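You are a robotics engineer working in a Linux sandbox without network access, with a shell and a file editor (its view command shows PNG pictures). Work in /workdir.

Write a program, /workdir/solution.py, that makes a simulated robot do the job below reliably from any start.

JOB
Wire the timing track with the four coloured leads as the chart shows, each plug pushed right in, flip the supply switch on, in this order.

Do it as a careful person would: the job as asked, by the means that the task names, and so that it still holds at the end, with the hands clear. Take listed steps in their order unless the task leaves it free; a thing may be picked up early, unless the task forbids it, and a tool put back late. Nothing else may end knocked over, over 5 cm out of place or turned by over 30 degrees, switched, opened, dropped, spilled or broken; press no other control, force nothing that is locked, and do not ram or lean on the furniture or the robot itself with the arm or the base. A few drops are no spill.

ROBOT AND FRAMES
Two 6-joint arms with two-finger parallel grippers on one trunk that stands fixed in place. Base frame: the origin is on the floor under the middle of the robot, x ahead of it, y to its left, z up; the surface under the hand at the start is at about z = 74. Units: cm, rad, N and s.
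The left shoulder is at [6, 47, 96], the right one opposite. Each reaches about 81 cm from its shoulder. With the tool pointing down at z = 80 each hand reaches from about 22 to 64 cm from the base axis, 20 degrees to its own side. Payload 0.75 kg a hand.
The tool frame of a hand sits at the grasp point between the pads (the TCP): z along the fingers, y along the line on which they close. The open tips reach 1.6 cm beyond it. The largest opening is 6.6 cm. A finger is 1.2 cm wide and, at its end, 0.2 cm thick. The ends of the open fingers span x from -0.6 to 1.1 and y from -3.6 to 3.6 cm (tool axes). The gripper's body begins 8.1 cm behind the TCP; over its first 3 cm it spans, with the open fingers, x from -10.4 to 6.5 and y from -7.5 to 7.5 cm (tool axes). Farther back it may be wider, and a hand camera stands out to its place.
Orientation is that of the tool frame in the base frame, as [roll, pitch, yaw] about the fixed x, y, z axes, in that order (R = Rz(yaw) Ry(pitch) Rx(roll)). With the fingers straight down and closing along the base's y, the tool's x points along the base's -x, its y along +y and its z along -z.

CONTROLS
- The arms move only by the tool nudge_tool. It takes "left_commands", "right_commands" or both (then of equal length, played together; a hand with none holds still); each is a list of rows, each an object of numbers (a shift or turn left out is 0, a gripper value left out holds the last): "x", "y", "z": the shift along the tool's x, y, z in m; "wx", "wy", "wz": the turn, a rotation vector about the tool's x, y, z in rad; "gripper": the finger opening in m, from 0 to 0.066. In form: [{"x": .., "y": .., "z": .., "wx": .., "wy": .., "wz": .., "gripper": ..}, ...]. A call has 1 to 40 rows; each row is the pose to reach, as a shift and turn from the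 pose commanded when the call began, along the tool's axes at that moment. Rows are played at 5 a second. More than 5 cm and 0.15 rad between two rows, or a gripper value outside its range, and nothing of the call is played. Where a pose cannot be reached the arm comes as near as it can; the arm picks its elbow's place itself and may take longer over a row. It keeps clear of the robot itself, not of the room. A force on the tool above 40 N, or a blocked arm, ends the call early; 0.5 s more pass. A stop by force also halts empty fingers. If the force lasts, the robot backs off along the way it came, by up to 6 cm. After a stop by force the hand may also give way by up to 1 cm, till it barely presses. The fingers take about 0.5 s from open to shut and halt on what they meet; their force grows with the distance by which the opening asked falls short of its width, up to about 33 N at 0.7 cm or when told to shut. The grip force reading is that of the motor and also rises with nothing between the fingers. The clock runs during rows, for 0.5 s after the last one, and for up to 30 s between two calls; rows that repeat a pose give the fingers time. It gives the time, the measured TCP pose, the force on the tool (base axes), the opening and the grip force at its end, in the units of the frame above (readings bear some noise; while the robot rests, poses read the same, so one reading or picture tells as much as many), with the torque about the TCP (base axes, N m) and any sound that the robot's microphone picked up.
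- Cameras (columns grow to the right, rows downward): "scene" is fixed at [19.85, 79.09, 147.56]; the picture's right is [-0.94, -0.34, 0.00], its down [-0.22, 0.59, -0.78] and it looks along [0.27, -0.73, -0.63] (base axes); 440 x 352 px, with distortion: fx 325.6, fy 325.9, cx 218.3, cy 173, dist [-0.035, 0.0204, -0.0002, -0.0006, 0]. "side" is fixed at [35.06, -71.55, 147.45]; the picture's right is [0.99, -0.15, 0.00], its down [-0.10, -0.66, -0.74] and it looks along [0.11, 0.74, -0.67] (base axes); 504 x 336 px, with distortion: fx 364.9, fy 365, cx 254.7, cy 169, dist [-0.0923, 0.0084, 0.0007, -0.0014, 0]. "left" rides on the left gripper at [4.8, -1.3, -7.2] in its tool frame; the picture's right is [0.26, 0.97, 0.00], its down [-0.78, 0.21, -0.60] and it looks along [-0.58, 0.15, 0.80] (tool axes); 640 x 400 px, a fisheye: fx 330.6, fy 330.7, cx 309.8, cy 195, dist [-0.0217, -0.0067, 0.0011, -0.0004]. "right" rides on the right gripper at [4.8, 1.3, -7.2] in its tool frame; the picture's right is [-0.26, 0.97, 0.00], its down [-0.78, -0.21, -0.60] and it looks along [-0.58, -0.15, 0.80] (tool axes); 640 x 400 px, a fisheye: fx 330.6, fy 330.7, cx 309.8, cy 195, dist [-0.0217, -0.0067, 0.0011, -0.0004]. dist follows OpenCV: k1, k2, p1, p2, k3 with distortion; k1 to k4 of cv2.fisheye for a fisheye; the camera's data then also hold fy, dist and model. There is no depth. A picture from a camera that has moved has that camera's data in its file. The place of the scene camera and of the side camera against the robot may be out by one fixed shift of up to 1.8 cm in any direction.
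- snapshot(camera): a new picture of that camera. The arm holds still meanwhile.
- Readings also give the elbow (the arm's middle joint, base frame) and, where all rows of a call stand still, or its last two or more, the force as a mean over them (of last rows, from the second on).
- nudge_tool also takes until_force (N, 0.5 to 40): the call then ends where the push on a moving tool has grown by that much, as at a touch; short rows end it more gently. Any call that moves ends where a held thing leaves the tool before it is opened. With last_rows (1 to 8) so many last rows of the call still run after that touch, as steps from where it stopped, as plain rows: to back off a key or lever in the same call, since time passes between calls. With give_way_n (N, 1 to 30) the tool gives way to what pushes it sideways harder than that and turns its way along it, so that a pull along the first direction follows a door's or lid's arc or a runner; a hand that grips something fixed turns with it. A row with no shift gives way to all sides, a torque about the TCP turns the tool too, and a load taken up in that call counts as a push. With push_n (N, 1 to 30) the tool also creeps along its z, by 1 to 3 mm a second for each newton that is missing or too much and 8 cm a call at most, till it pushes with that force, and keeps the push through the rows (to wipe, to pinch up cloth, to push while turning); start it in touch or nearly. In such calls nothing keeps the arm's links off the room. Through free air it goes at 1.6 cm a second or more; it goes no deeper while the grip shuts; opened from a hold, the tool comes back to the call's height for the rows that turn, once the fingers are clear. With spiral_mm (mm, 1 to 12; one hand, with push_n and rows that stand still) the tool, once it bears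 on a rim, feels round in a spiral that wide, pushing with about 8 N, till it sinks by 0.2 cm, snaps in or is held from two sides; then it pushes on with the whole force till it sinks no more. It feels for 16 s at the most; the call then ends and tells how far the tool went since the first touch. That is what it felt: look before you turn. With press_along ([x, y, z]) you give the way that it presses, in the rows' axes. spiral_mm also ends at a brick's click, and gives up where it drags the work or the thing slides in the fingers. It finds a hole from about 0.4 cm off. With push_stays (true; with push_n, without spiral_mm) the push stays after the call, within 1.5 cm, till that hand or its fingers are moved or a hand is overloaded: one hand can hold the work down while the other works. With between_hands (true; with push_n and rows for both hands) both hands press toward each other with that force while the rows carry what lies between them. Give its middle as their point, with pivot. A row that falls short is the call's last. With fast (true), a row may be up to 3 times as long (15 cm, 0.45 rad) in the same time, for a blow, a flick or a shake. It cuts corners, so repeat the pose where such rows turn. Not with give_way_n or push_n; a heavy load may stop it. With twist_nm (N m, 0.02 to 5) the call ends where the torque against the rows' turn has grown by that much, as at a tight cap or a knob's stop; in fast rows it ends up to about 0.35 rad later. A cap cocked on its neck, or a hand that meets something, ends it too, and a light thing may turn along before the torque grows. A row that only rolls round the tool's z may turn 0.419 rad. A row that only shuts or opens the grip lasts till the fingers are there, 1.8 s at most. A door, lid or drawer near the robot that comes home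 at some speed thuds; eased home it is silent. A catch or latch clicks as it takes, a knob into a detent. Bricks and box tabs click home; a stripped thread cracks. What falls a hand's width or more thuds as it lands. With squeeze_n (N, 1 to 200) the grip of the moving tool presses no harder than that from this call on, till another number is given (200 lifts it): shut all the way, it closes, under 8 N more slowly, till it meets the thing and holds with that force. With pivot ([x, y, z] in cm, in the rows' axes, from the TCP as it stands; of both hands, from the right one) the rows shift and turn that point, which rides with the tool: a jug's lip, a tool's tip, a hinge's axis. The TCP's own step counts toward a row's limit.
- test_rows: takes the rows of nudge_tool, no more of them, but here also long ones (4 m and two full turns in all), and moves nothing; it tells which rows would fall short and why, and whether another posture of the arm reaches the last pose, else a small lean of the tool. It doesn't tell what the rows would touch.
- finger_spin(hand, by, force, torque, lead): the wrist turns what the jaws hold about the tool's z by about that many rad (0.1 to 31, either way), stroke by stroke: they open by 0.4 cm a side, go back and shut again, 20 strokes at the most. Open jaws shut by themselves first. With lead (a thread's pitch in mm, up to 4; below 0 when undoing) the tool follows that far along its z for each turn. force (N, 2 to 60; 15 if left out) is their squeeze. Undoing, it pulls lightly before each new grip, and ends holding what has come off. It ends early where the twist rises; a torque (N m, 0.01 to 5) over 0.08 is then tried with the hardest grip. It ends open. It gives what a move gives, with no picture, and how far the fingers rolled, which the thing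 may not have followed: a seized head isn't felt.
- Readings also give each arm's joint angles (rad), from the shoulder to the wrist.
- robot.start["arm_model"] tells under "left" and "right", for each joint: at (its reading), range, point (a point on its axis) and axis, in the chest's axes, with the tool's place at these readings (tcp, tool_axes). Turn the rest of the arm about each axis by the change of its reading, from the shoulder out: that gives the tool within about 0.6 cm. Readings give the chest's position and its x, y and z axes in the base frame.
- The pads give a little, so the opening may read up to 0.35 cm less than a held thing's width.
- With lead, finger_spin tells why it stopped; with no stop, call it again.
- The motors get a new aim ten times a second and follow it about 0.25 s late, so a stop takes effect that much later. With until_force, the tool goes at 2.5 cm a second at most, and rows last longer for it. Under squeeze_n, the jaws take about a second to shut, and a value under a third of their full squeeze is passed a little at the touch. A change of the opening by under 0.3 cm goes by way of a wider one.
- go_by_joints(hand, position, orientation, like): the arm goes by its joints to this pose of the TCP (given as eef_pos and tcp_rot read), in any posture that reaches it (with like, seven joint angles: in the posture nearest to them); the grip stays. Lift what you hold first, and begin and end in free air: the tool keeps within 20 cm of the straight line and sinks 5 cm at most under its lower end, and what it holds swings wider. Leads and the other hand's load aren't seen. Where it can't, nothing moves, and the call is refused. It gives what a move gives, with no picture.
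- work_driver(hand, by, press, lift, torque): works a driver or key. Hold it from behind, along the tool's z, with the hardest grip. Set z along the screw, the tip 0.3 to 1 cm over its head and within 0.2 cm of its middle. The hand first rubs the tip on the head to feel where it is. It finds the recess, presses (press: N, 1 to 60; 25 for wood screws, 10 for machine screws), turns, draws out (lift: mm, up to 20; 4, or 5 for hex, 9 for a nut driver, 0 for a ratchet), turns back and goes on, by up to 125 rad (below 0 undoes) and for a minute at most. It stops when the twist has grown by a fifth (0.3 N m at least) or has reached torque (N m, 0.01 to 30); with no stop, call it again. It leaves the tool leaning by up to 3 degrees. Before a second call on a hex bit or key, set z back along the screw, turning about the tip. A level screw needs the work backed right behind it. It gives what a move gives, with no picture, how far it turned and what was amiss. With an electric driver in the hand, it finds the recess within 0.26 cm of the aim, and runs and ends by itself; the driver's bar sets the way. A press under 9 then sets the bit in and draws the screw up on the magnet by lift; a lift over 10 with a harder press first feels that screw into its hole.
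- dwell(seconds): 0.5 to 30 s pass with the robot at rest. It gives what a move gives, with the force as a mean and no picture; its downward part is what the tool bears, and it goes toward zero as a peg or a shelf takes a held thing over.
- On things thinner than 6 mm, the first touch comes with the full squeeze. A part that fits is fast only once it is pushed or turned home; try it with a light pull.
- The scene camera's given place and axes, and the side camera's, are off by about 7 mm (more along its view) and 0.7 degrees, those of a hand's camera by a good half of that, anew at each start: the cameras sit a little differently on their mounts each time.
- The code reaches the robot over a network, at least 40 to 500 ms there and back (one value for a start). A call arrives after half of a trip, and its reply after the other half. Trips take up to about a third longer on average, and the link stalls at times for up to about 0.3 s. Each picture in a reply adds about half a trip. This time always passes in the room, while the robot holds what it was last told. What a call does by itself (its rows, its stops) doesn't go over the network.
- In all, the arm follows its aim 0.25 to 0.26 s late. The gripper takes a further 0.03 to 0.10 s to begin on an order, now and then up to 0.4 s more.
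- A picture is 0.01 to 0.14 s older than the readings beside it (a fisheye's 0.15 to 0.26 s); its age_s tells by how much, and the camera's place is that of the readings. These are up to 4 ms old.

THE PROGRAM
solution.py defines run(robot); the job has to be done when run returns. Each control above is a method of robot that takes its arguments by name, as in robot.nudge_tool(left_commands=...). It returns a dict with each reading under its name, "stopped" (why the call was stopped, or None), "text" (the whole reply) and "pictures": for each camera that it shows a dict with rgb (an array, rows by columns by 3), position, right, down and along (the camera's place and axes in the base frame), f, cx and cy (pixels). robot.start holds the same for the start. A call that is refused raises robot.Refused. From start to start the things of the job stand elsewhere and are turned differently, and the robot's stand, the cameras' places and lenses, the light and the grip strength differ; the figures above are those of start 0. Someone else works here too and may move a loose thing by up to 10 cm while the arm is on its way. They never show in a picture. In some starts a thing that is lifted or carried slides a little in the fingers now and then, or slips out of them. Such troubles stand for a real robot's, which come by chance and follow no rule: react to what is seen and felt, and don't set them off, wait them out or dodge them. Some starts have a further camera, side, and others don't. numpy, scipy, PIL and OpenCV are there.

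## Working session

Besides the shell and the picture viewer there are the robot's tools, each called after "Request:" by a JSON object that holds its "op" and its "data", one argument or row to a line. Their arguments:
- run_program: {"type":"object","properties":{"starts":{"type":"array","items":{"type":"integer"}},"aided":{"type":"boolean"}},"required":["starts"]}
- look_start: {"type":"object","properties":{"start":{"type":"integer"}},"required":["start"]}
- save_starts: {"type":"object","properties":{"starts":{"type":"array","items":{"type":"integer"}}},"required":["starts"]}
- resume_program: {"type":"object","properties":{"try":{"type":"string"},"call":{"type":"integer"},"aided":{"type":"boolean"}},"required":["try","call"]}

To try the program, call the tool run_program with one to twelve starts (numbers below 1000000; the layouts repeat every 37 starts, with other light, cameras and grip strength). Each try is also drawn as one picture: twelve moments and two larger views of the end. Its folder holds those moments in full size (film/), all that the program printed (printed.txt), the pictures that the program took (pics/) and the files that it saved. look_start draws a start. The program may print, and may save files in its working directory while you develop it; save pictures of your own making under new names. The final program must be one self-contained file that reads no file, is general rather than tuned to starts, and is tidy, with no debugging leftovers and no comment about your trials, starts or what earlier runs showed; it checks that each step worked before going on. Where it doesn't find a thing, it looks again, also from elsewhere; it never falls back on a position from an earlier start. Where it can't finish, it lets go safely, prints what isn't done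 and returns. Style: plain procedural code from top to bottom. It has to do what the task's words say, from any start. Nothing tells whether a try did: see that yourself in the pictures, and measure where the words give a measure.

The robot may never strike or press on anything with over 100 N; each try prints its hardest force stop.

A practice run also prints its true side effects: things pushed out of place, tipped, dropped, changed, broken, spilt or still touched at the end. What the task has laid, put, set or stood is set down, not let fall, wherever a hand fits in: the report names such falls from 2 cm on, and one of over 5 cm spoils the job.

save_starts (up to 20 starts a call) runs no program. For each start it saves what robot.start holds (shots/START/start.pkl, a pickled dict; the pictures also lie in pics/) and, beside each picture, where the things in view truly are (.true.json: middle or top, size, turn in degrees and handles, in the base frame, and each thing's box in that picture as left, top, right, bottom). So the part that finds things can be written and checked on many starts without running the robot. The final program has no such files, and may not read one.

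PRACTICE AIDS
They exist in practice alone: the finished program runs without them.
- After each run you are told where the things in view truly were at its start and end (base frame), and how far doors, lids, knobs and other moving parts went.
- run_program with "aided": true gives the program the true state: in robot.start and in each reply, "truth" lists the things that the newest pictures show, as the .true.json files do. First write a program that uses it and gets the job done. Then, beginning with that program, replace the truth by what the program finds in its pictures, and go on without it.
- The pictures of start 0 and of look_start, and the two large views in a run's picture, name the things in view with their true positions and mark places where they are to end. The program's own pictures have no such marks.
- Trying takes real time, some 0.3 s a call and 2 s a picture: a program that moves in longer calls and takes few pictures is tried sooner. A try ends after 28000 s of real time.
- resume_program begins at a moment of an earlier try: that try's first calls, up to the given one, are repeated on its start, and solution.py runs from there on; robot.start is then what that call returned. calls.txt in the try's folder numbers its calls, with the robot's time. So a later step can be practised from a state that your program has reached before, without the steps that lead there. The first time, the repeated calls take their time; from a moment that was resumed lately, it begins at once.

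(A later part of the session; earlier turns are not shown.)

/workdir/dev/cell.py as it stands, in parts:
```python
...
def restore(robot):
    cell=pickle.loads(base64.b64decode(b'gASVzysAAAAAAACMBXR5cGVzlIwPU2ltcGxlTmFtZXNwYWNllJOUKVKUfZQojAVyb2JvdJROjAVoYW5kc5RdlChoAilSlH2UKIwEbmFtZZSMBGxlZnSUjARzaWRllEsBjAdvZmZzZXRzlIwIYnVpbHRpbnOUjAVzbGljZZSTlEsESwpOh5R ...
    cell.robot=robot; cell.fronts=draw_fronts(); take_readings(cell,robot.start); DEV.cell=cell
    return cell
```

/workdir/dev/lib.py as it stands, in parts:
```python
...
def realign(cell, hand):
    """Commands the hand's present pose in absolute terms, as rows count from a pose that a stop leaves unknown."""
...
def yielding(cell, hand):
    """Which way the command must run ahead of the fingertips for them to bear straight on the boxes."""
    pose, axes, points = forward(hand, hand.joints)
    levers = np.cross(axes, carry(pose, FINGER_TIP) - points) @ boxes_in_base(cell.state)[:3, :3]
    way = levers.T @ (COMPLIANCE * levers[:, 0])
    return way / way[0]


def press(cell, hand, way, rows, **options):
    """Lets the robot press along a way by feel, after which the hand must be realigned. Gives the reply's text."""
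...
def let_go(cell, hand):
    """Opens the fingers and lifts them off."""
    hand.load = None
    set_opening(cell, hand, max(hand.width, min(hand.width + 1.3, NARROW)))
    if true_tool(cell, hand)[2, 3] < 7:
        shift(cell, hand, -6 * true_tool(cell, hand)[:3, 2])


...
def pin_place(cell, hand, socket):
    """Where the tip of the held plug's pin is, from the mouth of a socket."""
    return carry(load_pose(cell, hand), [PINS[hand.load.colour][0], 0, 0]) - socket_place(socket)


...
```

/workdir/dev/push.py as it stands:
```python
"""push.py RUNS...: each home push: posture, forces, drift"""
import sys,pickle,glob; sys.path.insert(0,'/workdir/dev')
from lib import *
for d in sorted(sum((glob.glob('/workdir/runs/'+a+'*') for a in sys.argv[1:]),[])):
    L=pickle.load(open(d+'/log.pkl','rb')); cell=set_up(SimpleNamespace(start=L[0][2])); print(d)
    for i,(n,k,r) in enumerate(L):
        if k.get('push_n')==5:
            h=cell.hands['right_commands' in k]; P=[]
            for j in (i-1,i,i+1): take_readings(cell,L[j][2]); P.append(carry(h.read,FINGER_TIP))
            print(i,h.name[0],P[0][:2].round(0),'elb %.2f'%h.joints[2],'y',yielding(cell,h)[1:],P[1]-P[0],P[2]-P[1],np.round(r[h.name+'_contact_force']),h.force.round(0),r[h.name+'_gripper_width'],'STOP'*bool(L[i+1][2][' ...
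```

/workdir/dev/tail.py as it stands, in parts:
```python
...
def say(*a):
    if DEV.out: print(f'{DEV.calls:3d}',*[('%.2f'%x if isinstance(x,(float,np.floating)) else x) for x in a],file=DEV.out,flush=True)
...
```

```bash
cd /workdir; dev/tr 024_start133 149 182; python3 dev/push.py 024 2>&1 | tail -60; cat dev/x5.py; cat dev/snap.py
```

```text
149 loc 0 [] [0. 0. 0.] [0. 0. 0.]
149 plug yellow [-28.06 42.92 0.59] ypr [91.6 -0. 0.4] 1.20 crowd 0.03
149 plug red [-11.2 10.52 0.59] ypr [77.5 -0. 1.9] 1.20 crowd 0.00
149 plug black [-22.36 34.49 0.59] ypr [98.1 0. -2.9] 1.20 crowd 0.01
149 plug yellow [-26.94 -10.5 0.59] ypr [-85.2 0. 0.8] 1.18 crowd 0.04
149 plug black [-29.31 -17.89 0.59] ypr [-101.7 0. -2.3] 1.13 crowd 0.00
149 plug black [0.69 31.61 0.59] ypr [174.4 0. -0.3] 0.98 crowd 0.00
149 STEP 2 plug_in right [0.35 0. 0. 2.7 0.] 2 0.5585053606381855
150 mv l 7 tip [-14.3 51.93 28.92] yaw -14 err [0.13 0.02 -0.03] F [1. -1. 4.] w 6.57 
151 mv r 14 tip [-12.22 5.57 6.51] yaw 77 err [0.05 -0.11 0.03] F [-6. -5. 3.] w 2.65 
152 loc 11 ['DC OUT'] [-0. 0.04 0.01] [0.2 0.3 0.]
152 sight [-11.23 8.96 0.58] ypr [76.1 2.5 -2.6]
153 mv r 4 tip [-11.27 8.82 1.83] yaw 77 err [-0.03 -0.13 -0.15] F [-5. -7. 4.] w 2.65 
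154 loc 7 [] [-0.04 0.02 0.04] [-0. -0.2 -0.]
154 match 0.99
154 sight [-11.24 8.93 0.61] ypr [76. 2.6 -2.8]
155 mv r 5 tip [-11.13 8.9 0.24] yaw 76 err [0.1 -0.02 0.3] F [-10. -11. 14.] w 2.70 
156 loc 7 [] [-0.03 -0.01 -0.04] [-0. 0.1 0.]
156 match 0.93
156 sight [-11.22 8.95 0.56] ypr [76.4 1.2 -1.7]
156 miss [-0.04 -0.07 0.01]
157 mv r 5 tip [-11.14 8.92 0.22] yaw 77 err [0.02 0.03 0.02] F [-1. -1. -0.] w 1.07 
158 mv r 24 tip [-5.51 23.23 4.82] yaw -11 err [0.25 -0.38 -0.27] F [-6. -11. 2.] w 1.07 
159 loc 7 [] [0.17 0.01 0.06] [0.2 -0.1 -0.3]
159 load [1.31 -0.01 -1.84] ypr [0.1 20.3 -0.] 0.96 at [-3.55 23.05 5.18] ypr [0.1 0.1 31.8]
160 mv r 4 tip [-4.41 23.6 3.55] yaw -11 err [-0.12 0.01 -0.15] F [-9. -10. 2.] w 1.07 
161 loc 8 ['2'] [0.01 -0.02 -0.05] [0. -0.1 0.1]
161 load [1.29 -0.01 -1.82] ypr [0. 20.7 -0.3] 0.94 at [-2.64 23.39 3.8] ypr [0.4 0.4 31.5]
162 mv r 6 tip [-3.43 23.57 3.59] yaw -11 err [-0.06 -0.03 -0.09] F [-9. -12. 3.] w 1.07 
163 mv r 8 tip [-2.38 23.59 3.63] yaw -10 err [1.01 0. -0.05] F [-14. -13. 4.] w 1.07 {'push_n': 5} 
164 mv r 3 tip [-2.05 23.73 3.42] yaw -7 err [1.45 0.16 -0.23] F [6. 6. 3.] w 1.08 {'push_n': 11, 'spiral_mm': 1} stopped in row 3 (right hand): the force on the tool passed its limit at 40 
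165 mv r 0 tip [-2.06 23.74 3.42] yaw -7 err [1.44 0.16 -0.24] F [-0. 1. 0.] w 1.07 BY JOINTS 
165 RESULT 2 right [-0.27 -0.04 -0.11] [0.79 0.04 -0.09] [1.12 0.32 -0.46] False
166 mv r 9 tip [-5.08 23.63 3.4] yaw -7 err [0.11 -0.11 -0.01] F [11. 13. -5.] w 1.07 
167 mv r 3 tip [-4.27 23.49 3.68] yaw -11 err [0. -0.11 -0.] F [10. 11. -5.] w 1.07 
168 loc 9 ['2'] [0.02 0.04 0.03] [0. -0.1 -0.1]
168 load [1.28 -0.01 -1.59] ypr [-0.5 16.7 -2.1] 1.00 at [-2.57 23.22 4.2] ypr [-2.6 -3. 27.9]
169 mv r 6 tip [-3.42 23.61 3.43] yaw -8 err [-0.09 -0. -0.15] F [-11. -11. 3.] w 1.07 
170 mv r 8 tip [-2.36 23.66 3.56] yaw -7 err [0.99 0.05 -0.02] F [-14. -13. 4.] w 1.07 {'push_n': 5} 
171 mv r 3 tip [-2.11 23.81 3.3] yaw -4 err [1.37 0.24 -0.25] F [8. 9. 2.] w 1.07 {'push_n': 11, 'spiral_mm': 1} stopped in row 3 (right hand): the force on the tool passed its limit at 40 N
172 mv r 0 tip [-2.12 23.81 3.3] yaw -4 err [1.36 0.24 -0.25] F [-3. -4. 2.] w 1.07 BY JOINTS 
172 RESULT 2 right [-0.31 -0. -0.17] [0.76 0.08 -0.06] [1.02 0.37 -0.49] False
173 mv r 9 tip [-5. 23.75 3.24] yaw -4 err [0.06 -0.06 -0.06] F [12. 14. -5.] w 1.07 
174 mv r 3 tip [-4.2 23.52 3.53] yaw -7 err [0.02 -0.09 -0.05] F [13. 14. -6.] w 1.07 
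175 loc 8 ['2'] [0.07 0.01 -0.01] [0.1 -0.1 -0.1]
175 load [1.26 -0.01 -1.39] ypr [-0.4 13.3 -2.7] 0.97 at [-2.5 23.23 4.11] ypr [-1.6 -3.2 25.]
176 mv r 5 tip [-3.34 23.58 3.33] yaw -5 err [-0.06 -0.06 -0.17] F [-11. -12. 3.] w 1.07 
177 mv r 8 tip [-2.33 23.64 3.48] yaw -5 err [0.98 0.01 -0.02] F [-17. -16. 5.] w 1.07 {'push_n': 5} 
178 mv r 3 tip [-2.12 23.77 3.24] yaw -2 err [1.31 0.17 -0.25] F [-2. -4. 1.] w 1.07 {'push_n': 11, 'spiral_mm': 1} stopped in row 3 (right hand): the force on the tool passed its limit at 4
179 mv r 0 tip [-2.13 23.77 3.23] yaw -2 err [1.3 0.17 -0.25] F [5. 5. -1.] w 1.07 BY JOINTS 
179 RESULT 2 right [-0.28 -0.06 -0.18] [0.74 0.05 -0.06] [0.97 0.31 -0.44] False
180 mv r 9 tip [-4.88 23.73 3.16] yaw -2 err [0.1 -0.04 -0.07] F [14. 16. -5.] w 1.07 
181 mv r 3 tip [-4.17 23.58 3.46] yaw -5 err [-0. -0.05 -0.03] F [12. 14. -6.] w 1.07 
182 loc 7 [] [0.08 0. -0.01] [0. -0. -0.1]
182 load [1.21 -0.01 -1.27] ypr [-0.6 11.9 -4.] 0.97 at [-2.5 23.3 4.05] ypr [-0.7 -1.2 21.4]
182 SETBACK the plug sits badly in the fingers
67 l [53. 43.] elb 1.79 y [0.08 0.79] [ 0.93  0.01 -0.01] [ 0.73  0.01 -0.  ] [-12.   0.   1.] [ 2. -1.  3.] 1.1 STOP 5.9
117 l [51. 15.] elb 1.30 y [0.71 0.44] [1.22 0.09 0.03] [0.63 0.01 0.06] [-13.   8.   2.] [-2.  2.  2.] 1.07 STOP 3.3
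167 r [52. -8.] elb 1.11 y [-0.74  0.34] [ 0.77 -0.12 -0.07] [ 0.58 -0.02  0.01] [-16. -11.   4.] [-0.  0.  2.] 1.1 STOP 4.4
216 l [52. 20.] elb 1.46 y [0.63 0.52] [ 0.9   0.09 -0.  ] [ 0.81 -0.02 -0.03] [-13.   6.   2.] [-3.  2.  0.] 1.09 STOP 4.4
291 l [52.  6.] elb 1.12 y [0.73 0.33] [ 0.78 -0.01  0.03] [ 0.61 -0.    0.02] [-16.  11.   3.] [ 4. -5.  2.] 1.13 STOP 4.2
320 l [53. 31.] elb 1.66 y [0.38 0.71] [1.08 0.14 0.02] [ 0.69  0.04 -0.01] [-14.   3.   0.] [ 4. -1.  2.] 1.09 STOP 3.9
371 l [51. 11.] elb 1.07 y [0.76 0.36] [1.08 0.05 0.13] [ 0.71 -0.03 -0.  ] [-14.   9.   1.] [ 2. -1.  2.] 1.13 STOP 4.1
/workdir/runs/024_start132
38 r [ 53. -27.] elb 1.59 y [-0.49  0.65] [ 0.87 -0.06 -0.04] [0.74 0.01 0.06] [-12.  -4.   0.] [1. 0. 2.] 1.09 STOP 5.2
69 l [53. 38.] elb 1.77 y [0.2  0.78] [ 0.73  0.03 -0.13] [ 0.98 -0.   -0.01] [-13.  -0.  -1.] [ 2. -1.  2.] 1.07 STOP 3.4
99 l [51. 10.] elb 1.13 y [0.73 0.36] [1.12 0.19 0.01] [ 0.71 -0.03  0.01] [-14.   8.   2.] [-2.  1.  3.] 1.14 STOP 3.7
150 l [51. 15.] elb 1.32 y [0.7  0.44] [ 0.99  0.07 -0.05] [ 0.96 -0.01  0.02] [-14.   8.   2.] [ 3. -2.  3.] 1.07 STOP 5.1
181 l [53. 27.] elb 1.63 y [0.51 0.66] [0.9  0.09 0.01] [0.86 0.03 0.04] [-13.   3.   1.] [-2.  1.  2.] 1.09 STOP 4.5
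213 l [51.  6.] elb 1.07 y [0.76 0.32] [1.09 0.06 0.08] [ 0.83 -0.05 -0.03] [-12.   8.   3.] [-1.  0.  0.] 1.12 STOP 3.7
248 r [ 52. -13.] elb 1.22 y [-0.73  0.4 ] [ 0.86 -0.09 -0.07] [ 0.58 -0.01  0.02] [-15. -11.   2.] [-2. -1.  2.] 1.08 STOP 3.4
279 l [52.  1.] elb 1.12 y [0.77 0.27] [0.89 0.04 0.03] [0.53 0.01 0.04] [-15.  13.   5.] [-2.  1. -0.] 1.09 STOP 3.1
/workdir/runs/024_start133
36 l [48. 34.] elb 1.85 y [0.22 0.64] [1.   0.08 0.02] [ 0.69 -0.01  0.03] [-11.   0.   2.] [0. 0. 3.] 1.11 STOP 3.4
64 r [ 48. -33.] elb 1.92 y [-0.2   0.68] [ 0.91 -0.05  0.01] [ 0.75  0.03 -0.  ] [-12.  -3.   0.] [ 0. -1.  3.] 1.12 STOP 5.7
133 l [47. 11.] elb 1.33 y [0.63 0.34] [ 0.96  0.11 -0.04] [ 0.71 -0.04  0.06] [-11.   7.   2.] [ 4. -5.  3.] 1.09 STOP 6.0
163 r [47.  5.] elb 0.97 y [-0.6   0.21] [1.05 0.02 0.04] [ 0.33  0.12 -0.2 ] [-14. -13.   4.] [6. 6. 3.] 1.07 STOP 6.7
170 r [47.  5.] elb 0.83 y [-0.6  0.2] [1.06 0.04 0.13] [ 0.27  0.13 -0.25] [-14. -13.   4.] [8. 9. 2.] 1.07 STOP 6.5
177 r [47.  5.] elb 0.69 y [-0.61  0.18] [1.02 0.06 0.15] [ 0.24  0.11 -0.24] [-17. -16.   5.] [-2. -4.  1.] 1.07 STOP 6.0
217 r [47.  5.] elb 0.96 y [-0.6   0.21] [ 0.82  0.13 -0.03] [ 0.5   0.09 -0.23] [-14. -14.   4.] [6. 6. 2.] 1.1 STOP 8.4
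224 r [47.  5.] elb 0.85 y [-0.61  0.2 ] [ 1.06 -0.    0.09] [ 0.27  0.11 -0.23] [-14. -13.   4.] [-4. -6.  2.] 1.09 STOP 5.3
231 r [47.  5.] elb 0.72 y [-0.61  0.19] [ 0.95 -0.04  0.08] [ 0.25  0.15 -0.31] [-16. -16.   3.] [-4. -6.  1.] 1.09 STOP 4.2
272 l [46.  6.] elb 1.02 y [0.66 0.27] [ 0.96  0.09 -0.03] [ 0.98 -0.09 -0.18] [-12.  11.   1.] [-2.  2.  2.] 1.13 STOP 6.3
303 r [47. -4.] elb 1.10 y [-0.68  0.27] [ 0.67 -0.09 -0.07] [ 0.67 -0.01 -0.03] [-15. -14.   4.] [0. 2. 1.] 1.09 STOP 3.8
391 r [ 47. -18.] elb 1.57 y [-0.55  0.44] [ 0.73 -0.15 -0.05] [ 0.57 -0.02  0.04] [-14.  -7.   3.] [0. 1. 2.] 1.11 STOP 4.3
420 r [47.  0.] elb 1.08 y [-0.65  0.24] [ 0.96 -0.    0.09] [ 0.77  0.08 -0.11] [-10.  -9.   4.] [-1. -1.  3.] 1.12 STOP 6.3
470 l [48. 22.] elb 1.71 y [0.48 0.54] [0.79 0.11 0.07] [ 0.78  0.01 -0.03] [-10.   3.   2.] [-2.  2.  1.] 1.18 STOP 3.5
/workdir/runs/024_start134
37 r [ 48. -37.] elb 2.00 y [-0.11  0.67] [ 0.61 -0.05 -0.16] [ 0.02  0.02 -0.01] [-12.  -1.  -1.] [ 3.  0. -1.] 1.07  0.8
43 r [ 48. -37.] elb 1.95 y [-0.14  0.68] [ 0.66 -0.11 -0.04] [0.96 0.01 0.02] [-12.  -2.   0.] [-0.  1.  2.] 1.07 STOP 3.5
74 r [46.  1.] elb 1.03 y [-0.63  0.23] [ 0.87 -0.02 -0.04] [ 0.98  0.08 -0.11] [-14. -13.   3.] [7. 8. 2.] 1.12 STOP 7.9
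128 l [48. 28.] elb 1.79 y [0.34 0.61] [ 0.78 -0.02 -0.1 ] [ 0.97 -0.   -0.08] [-14.   4.   1.] [1. 0. 1.] 1.13 STOP 3.9
157 l [48. 17.] elb 1.46 y [0.6  0.42] [ 0.86  0.14 -0.11] [ 1.12 -0.06 -0.04] [-11.   6.   1.] [-1. -0.  1.] 1.11 STOP 6.7
226 l [46.  6.] elb 1.06 y [0.66 0.27] [0.83 0.02 0.08] [ 0.92 -0.08  0.05] [-12.  10.   2.] [-1.  0.  2.] 1.07 STOP 5.2
279 r [ 46. -22.] elb 1.81 y [-0.44  0.53] [ 0.71 -0.08 -0.02] [ 0.67  0.01 -0.  ] [-10.  -6.   1.] [2. 1. 1.] 1.09 STOP 3.5
309 r [46. -4.] elb 1.05 y [-0.66  0.25] [ 0.99 -0.16  0.02] [0.81 0.04 0.06] [-11. -11.   2.] [2. 3. 0.] 1.12 STOP 4.3
379 r [46. -9.] elb 1.36 y [-0.64  0.32] [0.67 0.02 0.03] [0.74 0.02 0.06] [-13. -10.   2.] [2. 2. 2.] 1.08 STOP 4.3
/workdir/runs/024_start135
62 l [53. 38.] elb 1.70 y [0.2  0.75] [ 1.14 -0.07  0.06] [ 0.62 -0.01  0.03] [-16.   2.   2.] [ 1. -1.  4.] 1.08 STOP 3.6
93 r [ 53. -27.] elb 1.56 y [-0.52  0.65] [ 1.15 -0.11  0.19] [ 0.67 -0.03 -0.08] [-14.  -4.   1.] [ 1.  2. -0.] 1.12 STOP 5.1
165 l [52. 15.] elb 1.21 y [0.72 0.42] [1.22 0.11 0.14] [ 0.65 -0.02 -0.03] [-15.   9.   1.] [ 1. -2.  2.] 1.18 STOP 5.3
195 l [51. 11.] elb 1.18 y [0.73 0.38] [ 1.13 -0.06  0.03] [0.73 0.02 0.04] [-14.   9.   1.] [-1.  1.  1.] 1.1 STOP 4.8
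226 r [ 52. -12.] elb 1.22 y [-0.74  0.39] [ 0.91 -0.2  -0.04] [0.68 0.01 0.01] [-15. -10.   2.] [1. 1. 2.] 1.1 STOP 4.0
274 l [53. 27.] elb 1.54 y [0.52 0.63] [ 0.94  0.03 -0.04] [ 0.9  -0.03  0.  ] [-14.   6.   0.] [ 0. -1.  1.] 1.11 STOP 4.2
321 l [52.  1.] elb 1.08 y [0.7  0.29] [ 0.74 -0.09  0.04] [ 0.54  0.   -0.07] [-19.  15.   6.] [ 5. -4.  2.] 1.13 STOP 4.6
351 l [52.  6.] elb 1.05 y [0.74 0.32] [ 1.12  0.09 -0.02] [ 0.65 -0.03  0.05] [-16.  11.   2.] [-5.  5.  0.] 1.1 STOP 4.1
/workdir/runs/024_start140
38 r [ 48. -27.] elb 1.83 y [-0.36  0.61] [ 0.78 -0.05 -0.04] [ 0.87  0.06 -0.14] [-12.  -4.   1.] [2. 1. 2.] 1.08 STOP 6.9
66 r [ 47. -13.] elb 1.54 y [-0.61  0.37] [0.6  0.03 0.04] [0.03 0.01 0.01] [-13. -10.   4.] [-1. -0. -1.] 1.1  1.1
72 r [ 47. -13.] elb 1.56 y [-0.61  0.37] [ 0.55  0.   -0.  ] [-0.01  0.01 -0.  ] [-13.  -9.   3.] [-1.  0. -2.] 1.1  1.1
78 r [ 47. -13.] elb 1.56 y [-0.62  0.37] [0.59 0.01 0.01] [0.   0.01 0.01] [-13. -10.   4.] [-1. -1. -0.] 1.1  1.0
84 r [ 47. -13.] elb 1.53 y [-0.63  0.38] [ 0.57  0.11 -0.03] [0.67 0.05 0.06] [-13. -10.   4.] [-1. -1.  3.] 1.1 STOP 4.7
170 l [46. 10.] elb 1.24 y [0.64 0.31] [ 0.8  -0.01 -0.05] [0.99 0.02 0.  ] [-14.   9.   1.] [ 1. -2.  2.] 1.06 STOP 3.8
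200 r [47.  1.] elb 1.05 y [-0.64  0.23] [0.75 0.02 0.01] [ 0.67 -0.   -0.02] [-15. -14.   5.] [-2. -1.  1.] 1.08 STOP 3.2
230 l [47. 37.] elb 1.98 y [0.1  0.69] [1.1  0.12 0.02] [ 0.72 -0.02 -0.09] [-12.   1.   0.] [-0. -1.  3.] 1.17 STOP 4.2
299 l [46. 15.] elb 1.46 y [0.6  0.39] [ 0.9   0.16 -0.07] [ 0.99  0.05 -0.12] [-12.   8.   1.] [0. 1. 1.] 1.17 STOP 7.4

import re
def main(robot):
    cell=set_up(robot)
    for h in cell.hands: realign(cell,h)
    cell.state[:3]=50,-13,74
    for h in cell.hands: park(cell,h)
    res=[]
    def test(hand,poses):
        rows=[]
        for aim in poses:
            step = step_between(np.eye(4), inv(hand.aim) @ aim) / [100, 100, 100, 1, 1, 1]
            rows.append(dict(zip(("x", "y", "z", "wx", "wy", "wz"), map(float, step))))
        return robot.test_rows(**{hand.name+'_commands':rows})
    rng=np.random.default_rng(0)
    cases=[(0,y,74,yaw,tilt,0) for y in (0,15,30,40) for yaw,tilt in ((0,0),(1.57,0),(1.57,.35))]
    cases+=[(0,15,z,yaw,tilt,roll) for z in (73.5,77,80,84) for yaw in (0,.8,1.57,2.2,-.8,-1.57) for tilt in (0,.35) for roll in (0,)]
    cases+=[(0,15,73.5,yaw,tilt,roll) for yaw in (1.3,1.57,1.85) for tilt in (0.15,.25,.35,.45,.57) for roll in (-.2,0,.1,.2,.3,.4)]
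    cases+=[(1,-20,73.5,-yaw,tilt,-roll) for yaw in (1.3,1.57,1.85) for tilt in (0.15,.35) for roll in (0,.2,.4)]
    for i in range(150):
        h=rng.integers(2); cases.append((h,(1-2*h)*rng.uniform(0,35),rng.uniform(73,84),(1-2*h)*rng.uniform(-1.8,2.2),rng.uniform(-.25,.6),rng.uniform(-.5,.5)))
    xs=[38]+list(np.arange(34,15,-0.5))
    for h,y,z,yaw,tilt,roll in cases:
        hand=cell.hands[h]
        r=test(hand,[tool_pose(np.array([x,y,z]),yaw,tilt,roll) for x in xs])
        m=re.search(r'\(row (\d+): ([^;]*); short by ([\d.]+) cm',r['text'])
        x,why=(xs[int(m[1])-1]+float(m[3]),m[2]) if m else (None,r['text'][:80])
        res.append((h,y,z,yaw,tilt,roll,x,why)); say(h,y,z,yaw,tilt,roll,x,why[-14:])
    pickle.dump(res,open('body.pkl','wb'))
"""snap.py RUN N: the cell just before call N+1, as text in dev/cell.py (append to a build)"""
from replay import *
import base64
m=replay(sys.argv[1],{int(sys.argv[2])}); c=m.DEV.cell
c.robot=None; c.tries.clear(); c.fronts=None; c.plan=None
for k in [k for k in vars(c) if k in('views',)]: delattr(c,k)
open('/workdir/dev/cell.py','w').write(f'''
import base64
def restore(robot):
    cell=pickle.loads(base64.b64decode({base64.b64encode(pickle.dumps(c))!r}))
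    cell.robot=robot; cell.fronts=draw_fronts(); take_readings(cell,robot.start); DEV.cell=cell
    return cell
''')
```

```bash
cd /workdir/dev; cat x3.py; cat build.sh; cat tail.py; python3 snap.py 024_start133 162; cat > x6.py <<'E'
def main(robot):
    cell=restore(robot); hand=cell.hands[1]; socket='2'
    say('A',pin_place(cell,hand,socket))
    press(cell, hand, yielding(cell, hand) + [1, 0, 0], 8, push_n=5)
    say('B',pin_place(cell,hand,socket))
    t=press(cell, hand, yielding(cell, hand) + [1, 0, 0], 3, push_n=11, spiral_mm=1)
    say('C',pin_place(cell,hand,socket),t)
E
./build.sh cell.py x6.py
```

```text
def raw(cell,hand,n=3,**kw):
    r=cell.robot.nudge_tool(**{hand.name+'_commands':[{}]*n},**kw); take_readings(cell,r); trace_move(cell,hand,r,n,'t %.1f'%r['t']); return r
def give(cell,hand):
    pose, axes, points = forward(hand, hand.joints)
    J=np.cross(axes, carry(pose, FINGER_TIP) - points) @ boxes_in_base(cell.state)[:3, :3]
    return J.T@(COMPLIANCE*J[:,0]/100)
def main(robot):
    cell=restore(robot); hand=[h for h in cell.hands if h.load][0]; socket='2' if hand.name=='left' else 'DC OUT'
    length=PINS[hand.load.colour][0]; k=0
    tip=lambda: carry(load_pose(cell, hand), [length, 0, 0]) - socket_place(socket)
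    g=give(cell,hand); say('TIP give',g)
    for i in range(36):
        if i%6==0: move(cell,hand,aligned_pose(cell,hand,socket,-1.1),stride=.4,free=False); look_at_load(cell,hand)
        move(cell, hand, *(aligned_pose(cell, hand, socket, d) for d in (-.8,-0.2)), stride=0.25, free=False); b=tip()
        if i%3==2:
            push(cell,hand,aligned_pose(cell,hand,socket,.75),np.array([2.,0,0]))
        else:
            d=np.r_[1,(0.0,0.5)[i%3]*g[1:]/g[0]]
            raw(cell,hand,8,press_along=(true_tool(cell,hand)[:3,:3].T@d/norm(d)).tolist(),push_n=5)
        say('TIP','ABC'[i%3],b,tip(),hand.force.round())
        if i%3<2: realign(cell,hand)
#!/bin/bash
# build.sh [extra tails]: solution.py = program + dev tail + extras ; build.sh final: the clean program
cd /workdir; cat src/*.py dev/tail.py > dev/lib.py
if [ "$1" = final ]; then cat src/*.py | grep -v '#D$' > solution.py; cp dev/lib.py dev/hist/$(date +%s).py; exit; fi
cat dev/lib.py > solution.py
for f in "$@"; do cat dev/$f >> solution.py; done
mkdir -p dev/hist; cp solution.py dev/hist/$(date +%s).py

# ======== dev tail
import pickle, time, traceback, os, sys
np.set_printoptions(precision=2,suppress=True,linewidth=220)
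DEV=SimpleNamespace(log=[],out=None,views=[],truth={},calls=0,cell=None)
def say(*a):
    if DEV.out: print(f'{DEV.calls:3d}',*[('%.2f'%x if isinstance(x,(float,np.floating)) else x) for x in a],file=DEV.out,flush=True)
def trace_move(cell,hand,reply,n,options):
    DEV.cell=cell
    T=true_tool(cell,hand); e=step_between(forward(hand,getattr(hand,'target',hand.joints))[0],hand.read)
    extra=[l for l in reply['text'].split('\n') if l and ('out of reach' in l or not l.startswith(('left','right','t:','chest','stop')))]
    say('  mv',hand.name[0],n,'tip',carry(T,FINGER_TIP),'yaw %.0f'%np.degrees(facing(T)),'err',e[:3],'F',hand.force.round(0),'w',float(hand.width),options or '',(reply['stopped'] or '')[:110],extra or '')
def trace_view(view,hand):
    view.number=DEV.calls; view.marks=[]; view.fits=[]; view.who=hand.name
    if os.environ.get('KEEP'): DEV.views.append(view)
def pose_text(p): return f"{p[:3,3]} ypr {Rotation.from_matrix(p[:3,:3]).as_euler('ZYX',degrees=True).round(1)}"
_locate,_fit_plug=locate,fit_plug
def locate(cell,hand,view,*a,**k):
    T=true_tool(cell,hand); m=_locate(cell,hand,view,*a,**k); d=step_between(T,true_tool(cell,hand)); view.marks=m
    say('  loc',len(m),[x.socket for x in m if x.socket],d[:3],np.degrees(d[3:]).round(1)); return m
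def fit_plug(view,colour,*a,**k):
    r=_fit_plug(view,colour,*a,**k)
    if hasattr(view,'fits'): view.fits.append((colour,inv(view.pose)@r[0],r[1]))
    return r
class Recorder:
    def __init__(s,robot): s.r=robot; s.start=robot.start; s.Refused=robot.Refused; DEV.log.append(('start',{},robot.start))
    def __getattr__(s,name):
        def call(**kw):
            DEV.calls+=1
            try: r=getattr(s.r,name)(**kw)
            except s.Refused as e: DEV.log.append((name,kw,str(e))); say('REFUSED',e); raise
            DEV.log.append((name,kw,r)); return r
        return call
def run(robot,inner=globals().get('run')):
    DEV.out=open('trace.txt','w'); t=time.time()
    try: (globals().get('main') or inner)(Recorder(robot))
    except Exception: say(traceback.format_exc()); print(traceback.format_exc()[-600:])
    finally:
        if not os.environ.get('KEEP'): pickle.dump(DEV.log,open('log.pkl','wb'))
        say('END real %.0f cpu %.0f'%(time.time()-t,time.process_time()),'sim',[l[2]['t'] for l in DEV.log if isinstance(l[2],dict) and 't' in l[2]][-1])
        if DEV.cell: say('state',DEV.cell.state[:4],*[np.degrees(DEV.cell.state[h.offsets]).round(1) for h in DEV.cell.hands],*[h.mount[:3,3] for h in DEV.cell.hands])
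```

Request:
{"op": "resume_program", "data": {
  "try": "024_start133",
  "call": 162
}}

```text
start 133: the program ran to its end; ended at 247 s after 2 calls; force stops 0; side effects: red lead a is still touched; picture: runs/025_start133/film.png
truly, at the start (base frame, cm): yellow lead middle [22.4, -1.9, 74.3]; yellow plug middle [21.9, 23.3, 74.6], turned 1.0 degrees; yellow plug middle [23.2, -27.1, 74.6], turned 2.0 degrees; black lead middle [26.6, -9.7, 74.2]; black plug middle [32.0, 14.8, 74.6], turned -12.0 degrees; black plug middle [21.2, -34.1, 74.6], turned -12.0 degrees; red lead middle [34.5, 3.7, 74.3]; red plug middle [35.9, 28.9, 74.6], turned -3.0 degrees; red plug middle [33.2, -21.5, 74.6], turned -3.0 degrees; green lead middle [35.1, -8.3, 74.2]; green plug middle [39.8, 16.5, 74.6], turned -11.0 degrees; green plug middle [30.4, -33.1, 74.6], turned -11.0 degrees; supply switch middle [54.1, -18.0, 81.5], turned to -12.0 degrees (shut -12.0, open 12.0); playmat middle [53.5, -48.3, 76.0], its own corners [[46.8, -39.4, 74.5], [45.1, -56.7, 74.5], [57.9, -54.3, 74.5], [58.8, -39.4, 74.5]], 27% lying open; mat tray middle [53.5, -48.5, 75.7], turned -90.0 degrees
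truly, at the end (base frame, cm): yellow lead middle [22.4, -1.9, 74.3]; yellow plug middle [21.9, 23.3, 74.6], turned 1.0 degrees; yellow plug middle [23.2, -27.1, 74.6], turned 2.0 degrees; black lead middle [26.2, -9.6, 74.3]; black plug middle [28.3, 15.1, 74.7], turned 6.0 degrees; black plug middle [21.2, -34.1, 74.6], turned -12.0 degrees; red lead middle [41.4, -14.4, 75.8]; red plug middle [48.7, 5.4, 78.0], turned 92.0 degrees; red plug middle [50.2, -32.5, 78.0], turned 91.0 degrees; green lead middle [37.1, 21.8, 75.7]; green plug middle [50.2, 33.0, 78.0], turned -89.0 degrees; green plug middle [48.7, 10.2, 78.0], turned 91.0 degrees; supply switch middle [54.1, -18.0, 81.5], turned to -12.0 degrees (shut -12.0, open 12.0); wiring chart middle [82.1, -11.4, 87.3], turned -90.0 degrees
truly, parts that move: supply switch turns from -12 (shut) to 12 (open) degrees: -12 at the start, -12 to -12 on the way, -12 at the end
```

```bash
cd /workdir; cut -c1-330 runs/025_start133/trace.txt | head -12
```

```text
  0 A [-0.29 -0.01 -0.15]
  1   mv r 8 tip [-2.46 23.6   3.65] yaw -10 err [ 0.93  0.01 -0.03] F [-12. -12.   3.] w 1.08 {'push_n': 5}  
  1 B [ 0.71  0.05 -0.06]
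  2   mv r 3 tip [-1.71 23.55  3.65] yaw -8 err [ 1.74 -0.03 -0.02] F [-4. -6.  1.] w 1.08 {'push_n': 11, 'spiral_mm': 1} stopped in row 3 (right hand): it sank and bears again, or is held from two sides; the commanded pose is now t ['the right tool went since the first touch: [0.62, -0.03, 0.02]', 'heard: snap']
  2 C [ 1.47  0.12 -0.13] t: 246.9
left_eef_pos: [35.74, 33.78, 104.34]
left_tcp_rot: [-3.091, -0.04, 2.971]
left_contact_force: [-3.9, 1.3, -2.1]
left_mean force: [-0.64, -0.16, 1.02]
left_wrist_torque: [-0.07, -0.07, 0.03]
left_gripper_width: 6.6
left_finger_force: 0.1
```

```bash
cd /workdir/dev; python3 snap.py 024_start133 169; sed -i "s/say('C',pin_place(cell,hand,socket),t)/say('C',pin_place(cell,hand,socket))/" x6.py; ./build.sh cell.py x6.py
```

```text
(no output)
```

Request:
{"op": "resume_program", "data": {
  "try": "024_start133",
  "call": 169
}}

```text
start 133: the program ran to its end; ended at 263 s after 2 calls; force stops 1, the hardest at 40 N; side effects: red lead a is still touched; picture: runs/026_start133/film.png
truly, at the start (base frame, cm): yellow lead middle [22.4, -1.9, 74.3]; yellow plug middle [21.9, 23.3, 74.6], turned 1.0 degrees; yellow plug middle [23.2, -27.1, 74.6], turned 2.0 degrees; black lead middle [26.6, -9.7, 74.2]; black plug middle [32.0, 14.8, 74.6], turned -12.0 degrees; black plug middle [21.2, -34.1, 74.6], turned -12.0 degrees; red lead middle [34.5, 3.7, 74.3]; red plug middle [35.9, 28.9, 74.6], turned -3.0 degrees; red plug middle [33.2, -21.5, 74.6], turned -3.0 degrees; green lead middle [35.1, -8.3, 74.2]; green plug middle [39.8, 16.5, 74.6], turned -11.0 degrees; green plug middle [30.4, -33.1, 74.6], turned -11.0 degrees; supply switch middle [54.1, -18.0, 81.5], turned to -12.0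 degrees (shut -12.0, open 12.0); playmat middle [53.5, -48.3, 76.0], its own corners [[46.8, -39.4, 74.5], [45.1, -56.7, 74.5], [57.9, -54.3, 74.5], [58.8, -39.4, 74.5]], 27% lying open; mat tray middle [53.5, -48.5, 75.7], turned -90.0 degrees
truly, at the end (base frame, cm): yellow lead middle [22.4, -1.9, 74.3]; yellow plug middle [21.9, 23.3, 74.6], turned 1.0 degrees; yellow plug middle [23.2, -27.1, 74.6], turned 2.0 degrees; black lead middle [26.2, -9.6, 74.3]; black plug middle [28.3, 15.1, 74.7], turned 6.0 degrees; black plug middle [21.2, -34.1, 74.6], turned -12.0 degrees; red lead middle [41.4, -14.5, 75.7]; red plug middle [48.7, 5.3, 78.0], turned 87.0 degrees; red plug middle [50.2, -32.5, 78.0], turned 91.0 degrees; green lead middle [37.1, 21.8, 75.7]; green plug middle [50.2, 33.0, 78.0], turned -89.0 degrees; green plug middle [48.7, 10.2, 78.0], turned 91.0 degrees; supply switch middle [54.1, -18.0, 81.5], turned to -12.0 degrees (shut -12.0, open 12.0); wiring chart middle [82.1, -11.4, 87.3], turned -90.0 degrees
truly, parts that move: supply switch turns from -12 (shut) to 12 (open) degrees: -12 at the start, -12 to -12 on the way, -12 at the end
```

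```bash
cd /workdir; cut -c1-330 runs/026_start133/trace.txt | head -12
```

```text
  0 A [-0.32  0.01 -0.18]
  1   mv r 8 tip [-2.38 23.66  3.56] yaw -7 err [ 0.97  0.05 -0.02] F [-14. -12.   4.] w 1.08 {'push_n': 5}  
  1 B [ 0.74  0.08 -0.06]
  2   mv r 3 tip [-1.72 23.58  3.61] yaw -5 err [ 1.7  -0.01  0.04] F [-3. -5.  0.] w 1.08 {'push_n': 11, 'spiral_mm': 1} stopped in row 3 (right hand): it sank and bears again, or is held from two sides; the commanded pose is now t ['the right tool went since the first touch: [0.6, -0.04, 0.04]', 'heard: snap']
  2 C [ 1.41  0.13 -0.09]
  2 END real 8 cpu 1 sim 262.70
  2 state [ 50.24 -17.98  74.07  -0.  ] [ 1.2  0.4 -0.3 -3.4 -1.3 -3.5] [-0.2 -0.2 -0.1  0.7 -0.7  2.7] [ 4.64 -0.88 -7.42] [ 4.12  1.1  -6.66]
```

```bash
cd /workdir/dev; ./tr 024_start140 36 40;  ./tr 024_start140 62 68; ./tr 024_start140 80 86; python3 snap.py 024_start140 37; cat > x6.py <<'E'
def main(robot):
    cell=restore(robot); hand=[h for h in cell.hands if h.load][0]; socket=cell.unchecked[-1]
    say('A',pin_place(cell,hand,socket))
    press(cell, hand, yielding(cell, hand) + [1, 0, 0], 8, push_n=5)
    say('B',pin_place(cell,hand,socket))
    t=press(cell, hand, yielding(cell, hand) + [1, 0, 0], 3, push_n=11, spiral_mm=1)
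    say('C',pin_place(cell,hand,socket))
E
./build.sh cell.py x6.py
```

```text
 36 loc 13 ['DC OUT', 'FINISH'] [0.01 0.03 0.] [0.1 0. 0.1]
 36 load [1.39 -0.04 -2.14] ypr [-0.9 22.3 -8.7] 0.98 at [-0.95 -14.31 4.12] ypr [-0.2 0.3 -8.]
 37 mv r 5 tip [-2.02 -14.54 3.93] yaw 1 err [0.04 -0.05 0.09] F [-5. -3. 4.] w 1.09 
 38 mv r 8 tip [-1.26 -14.58 3.88] yaw 1 err [0.85 -0.09 0.05] F [-12. -4. 1.] w 1.08 {'push_n': 5} 
 39 mv r 3 tip [-0.41 -14.52 3.75] yaw 2 err [1.77 0.01 -0.09] F [2. 1. 2.] w 1.08 {'push_n': 11, 'spiral_mm': 1} stopped in row 3 (right hand): it sank and bears again, or is held from two 
 40 mv r 0 tip [-0.43 -14.53 3.75] yaw 2 err [1.75 0.01 -0.09] F [-2. -0. 0.] w 1.08 BY JOINTS 
 40 RESULT FINISH right [-0.16 -0.06 0.09] [0.61 -0.09 -0.01] [1.44 -0.02 -0.25] True
 62 loc 11 ['DC IN'] [0.02 0.03 -0.01] [0.1 -0.1 0.]
 62 load [1.43 -0.04 -1.98] ypr [0.1 20.9 -0.8] 0.84 at [-3.8 -0.19 5.29] ypr [-0.1 0.9 -0.8]
 63 mv r 5 tip [-4.04 0.14 3.68] yaw 1 err [-0.05 0.12 -0.04] F [-7. -7. 3.] w 1.10 
 64 loc 9 ['DC IN', 'DC OUT'] [-0.01 0.04 -0.] [0.1 0. -0.]
 64 load [1.24 0.03 -1.72] ypr [-0.7 24.1 1.7] 0.94 at [-2.37 0.23 4.15] ypr [-0.3 3.1 1.6]
 65 mv r 6 tip [-2.94 -0.09 3.42] yaw 1 err [-0.15 -0.02 -0.03] F [-8. -7. 2.] w 1.10 
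 66 mv r 8 tip [-2.36 -0.05 3.45] yaw 1 err [0.47 0.02 0.01] F [-13. -10. 4.] w 1.10 {'push_n': 5} 
 67 mv r 0 tip [-2.33 -0.04 3.46] yaw 1 err [0.5 0.03 0.02] F [-1. -0. -1.] w 1.10 BY JOINTS 
 67 RESULT DC OUT right [-0.34 -0.03 -0.03] [0.25 0.01 -0.03] [0.28 0.02 -0.02] False
 68 mv r 5 tip [-3.89 -0.08 3.4] yaw 1 err [0.04 -0.03 -0.06] F [7. 8. -6.] w 1.10 
 80 mv r 5 tip [-3.8 -0.25 3.41] yaw 1 err [0.07 -0.17 -0.05] F [8. 8. -6.] w 1.10 
 81 mv r 2 tip [-3.62 -0.15 3.41] yaw 1 err [0.05 -0.09 -0.03] F [-6. -8. 4.] w 1.10 
 82 loc 7 ['DC IN'] [0.02 0.02 0.01] [0. 0.1 -0.]
 82 load [1.24 0.02 -1.89] ypr [-0.4 26.3 5.8] 0.85 at [-1.9 -0.09 3.86] ypr [0.2 0.7 5.1]
 83 mv r 5 tip [-2.91 -0.18 3.53] yaw 1 err [-0.06 -0.11 0.02] F [-8. -8. 2.] w 1.10 
 84 mv r 8 tip [-2.36 -0.07 3.49] yaw 1 err [0.52 0. -0.01] F [-13. -10. 4.] w 1.10 {'push_n': 5} 
 85 mv r 3 tip [-1.71 -0.02 3.54] yaw 2 err [1.21 0.06 0.05] F [-1. -1. 3.] w 1.10 {'push_n': 11, 'spiral_mm': 1} stopped in row 3 (right hand): it sank and bears again, or is held from two 
 86 mv r 0 tip [-1.73 -0.03 3.55] yaw 2 err [1.2 0.05 0.06] F [-2. -1. -0.] w 1.10 BY JOINTS 
 86 RESULT DC OUT right [-0.26 -0.15 -0.01] [0.3 -0.01 -0.07] [0.94 0.03 -0.06] True
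```

Request:
{"op": "resume_program", "data": {
  "try": "024_start140",
  "call": 37
}}

```text
start 140: the program ran to its end; ended at 70 s after 2 calls; force stops 0; side effects: red lead b is still touched; picture: runs/027_start140/film.png
truly, at the start (base frame, cm): yellow lead middle [21.2, 7.4, 74.2]; yellow plug middle [20.6, 32.6, 74.6], turned 1.0 degrees; yellow plug middle [21.9, -17.9, 74.6], turned 1.0 degrees; black lead middle [40.3, -4.1, 74.2]; black plug middle [43.9, 20.6, 74.6], turned -7.0 degrees; black plug middle [37.6, -29.0, 74.6], turned -8.0 degrees; red lead middle [45.3, 8.0, 74.2]; red plug middle [43.3, 33.1, 74.6], turned 4.0 degrees; red plug middle [47.0, -17.2, 74.6], turned 4.0 degrees; green lead middle [40.8, -0.5, 74.3]; green plug middle [38.2, 24.2, 74.6], turned 2.0 degrees; green plug middle [43.2, -25.3, 74.6], turned -2.0 degrees; supply switch middle [54.1, -13.0, 81.5], turned to -12.0 degrees (shut -12.0, open 12.0)
truly, at the end (base frame, cm): yellow lead middle [21.2, 7.4, 74.2]; yellow plug middle [20.6, 32.6, 74.6], turned 1.0 degrees; yellow plug middle [21.9, -17.9, 74.6], turned 1.0 degrees; black lead middle [39.2, -9.0, 74.3]; black plug middle [40.2, 15.9, 74.6], turned -7.0 degrees; black plug middle [37.1, -33.7, 74.7], turned -5.0 degrees; red lead middle [40.6, -9.1, 75.3]; red plug middle [41.6, 15.7, 74.7], turned -7.0 degrees; red plug middle [50.1, -27.5, 78.1], turned 86.0 degrees; green lead middle [40.6, -0.6, 74.3]; green plug middle [38.2, 24.2, 74.6], turned 2.0 degrees; green plug middle [43.2, -25.3, 74.6], turned -2.0 degrees; supply switch middle [54.1, -13.0, 81.5], turned to -12.0 degrees (shut -12.0, open 12.0); playmat middle [53.5, -43.3, 76.0], its own corners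 [[46.8, -34.4, 74.5], [45.1, -51.7, 74.5], [57.9, -49.3, 74.5], [58.8, -34.4, 74.5]], 27% lying open; mat tray middle [53.5, -43.5, 75.7], turned -90.0 degrees; wiring chart middle [82.5, -3.5, 87.3], turned -89.0 degrees
truly, parts that move: supply switch turns from -12 (shut) to 12 (open) degrees: -12 at the start, -12 to -12 on the way, -12 at the end
```

```bash
cd /workdir; cut -c1-330 runs/027_start140/trace.txt | head -5; cd dev; python3 snap.py 024_start140 65; ./build.sh cell.py x6.py
```

```text
  0 A [-0.17 -0.04  0.08]
  1   mv r 8 tip [ -1.32 -14.56   3.86] yaw 1 err [ 0.79 -0.07  0.03] F [-13.  -5.   1.] w 1.06 {'push_n': 5}  
  1 B [ 0.55 -0.07 -0.03]
  2   mv r 3 tip [ -0.54 -14.54   4.07] yaw 2 err [ 1.66 -0.04  0.24] F [2. 2. 1.] w 1.06 {'push_n': 11, 'spiral_mm': 1} stopped in row 3 (right hand): it sank and bears again, or is held from two sides; the commanded pose is now t ['the right tool went since the first touch: [0.49, 0.02, 0.15]', 'heard: snap']
  2 C [1.32 0.01 0.04]
```

Request:
{"op": "resume_program", "data": {
  "try": "024_start140",
  "call": 65
}}

```text
start 140: the program ran to its end; ended at 122 s after 2 calls; force stops 0; side effects: black lead b is still touched; picture: runs/028_start140/film.png
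truly, at the start (base frame, cm): yellow lead middle [21.2, 7.4, 74.2]; yellow plug middle [20.6, 32.6, 74.6], turned 1.0 degrees; yellow plug middle [21.9, -17.9, 74.6], turned 1.0 degrees; black lead middle [40.3, -4.1, 74.2]; black plug middle [43.9, 20.6, 74.6], turned -7.0 degrees; black plug middle [37.6, -29.0, 74.6], turned -8.0 degrees; red lead middle [45.3, 8.0, 74.2]; red plug middle [43.3, 33.1, 74.6], turned 4.0 degrees; red plug middle [47.0, -17.2, 74.6], turned 4.0 degrees; green lead middle [40.8, -0.5, 74.3]; green plug middle [38.2, 24.2, 74.6], turned 2.0 degrees; green plug middle [43.2, -25.3, 74.6], turned -2.0 degrees; supply switch middle [54.1, -13.0, 81.5], turned to -12.0 degrees (shut -12.0, open 12.0)
truly, at the end (base frame, cm): yellow lead middle [21.2, 7.4, 74.2]; yellow plug middle [20.6, 32.6, 74.6], turned 1.0 degrees; yellow plug middle [21.9, -17.9, 74.6], turned 1.0 degrees; black lead middle [40.0, -6.1, 75.1]; black plug middle [39.9, 16.3, 74.7], turned -4.0 degrees; black plug middle [48.4, -13.1, 77.9], turned 96.0 degrees; red lead middle [41.0, -9.1, 75.2]; red plug middle [41.6, 15.7, 74.7], turned -7.0 degrees; red plug middle [50.2, -27.5, 78.0], turned 93.0 degrees; green lead middle [41.0, -0.4, 74.4]; green plug middle [38.2, 24.5, 74.7], turned 1.0 degrees; green plug middle [43.2, -25.3, 74.6], turned -2.0 degrees; supply switch middle [54.1, -13.0, 81.5], turned to -12.0 degrees (shut -12.0, open 12.0); playmat middle [53.5, -43.3, 76.0], its own corners [[46.8, -34.4, 74.5], [45.1, -51.7, 74.5], [57.9, -49.3, 74.5], [58.8, -34.4, 74.5]], 27% lying open; mat tray middle [53.5, -43.5, 75.7], turned -90.0 degrees; wiring chart middle [82.5, -3.5, 87.3], turned -89.0 degrees
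truly, parts that move: supply switch turns from -12 (shut) to 12 (open) degrees: -12 at the start, -12 to -12 on the way, -12 at the end
```

```bash
cd /workdir; cut -c1-330 runs/028_start140/trace.txt | head -5
```

```text
  0 A [-0.34 -0.02 -0.04]
  1   mv r 8 tip [-2.26 -0.05  3.45] yaw 1 err [0.56 0.02 0.01] F [-14. -10.   4.] w 1.05 {'push_n': 5}  
  1 B [ 0.34  0.01 -0.02]
  2   mv r 3 tip [-1.83 -0.08  3.54] yaw 2 err [ 1.04 -0.    0.11] F [-2. -1.  2.] w 1.05 {'push_n': 11, 'spiral_mm': 1} stopped in row 3 (right hand): it sank and bears again, or is held from two sides; the commanded pose is now t ['the right tool went since the first touch: [0.48, -0.04, 0.07]', 'heard: snap']
  2 C [0.78 0.04 0.02]
```

```bash
cd /workdir/dev; python3 snap.py 024_start133 169; cat > x6.py <<'E'
def main(robot):
    cell=restore(robot); hand=[h for h in cell.hands if h.load][0]; socket=cell.unchecked[-1]
    say('A',pin_place(cell,hand,socket))
    press(cell, hand, yielding(cell, hand) + [1, 0, 0], 8, push_n=5)
    say('B',pin_place(cell,hand,socket))
    t=press(cell, hand, yielding(cell, hand) * [1, .45, .3], 3, push_n=12, spiral_mm=1)
    say('C',pin_place(cell,hand,socket))
    realign(cell,hand); let_go(cell,hand)
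E
./build.sh cell.py x6.py
```

```text
(no output)
```

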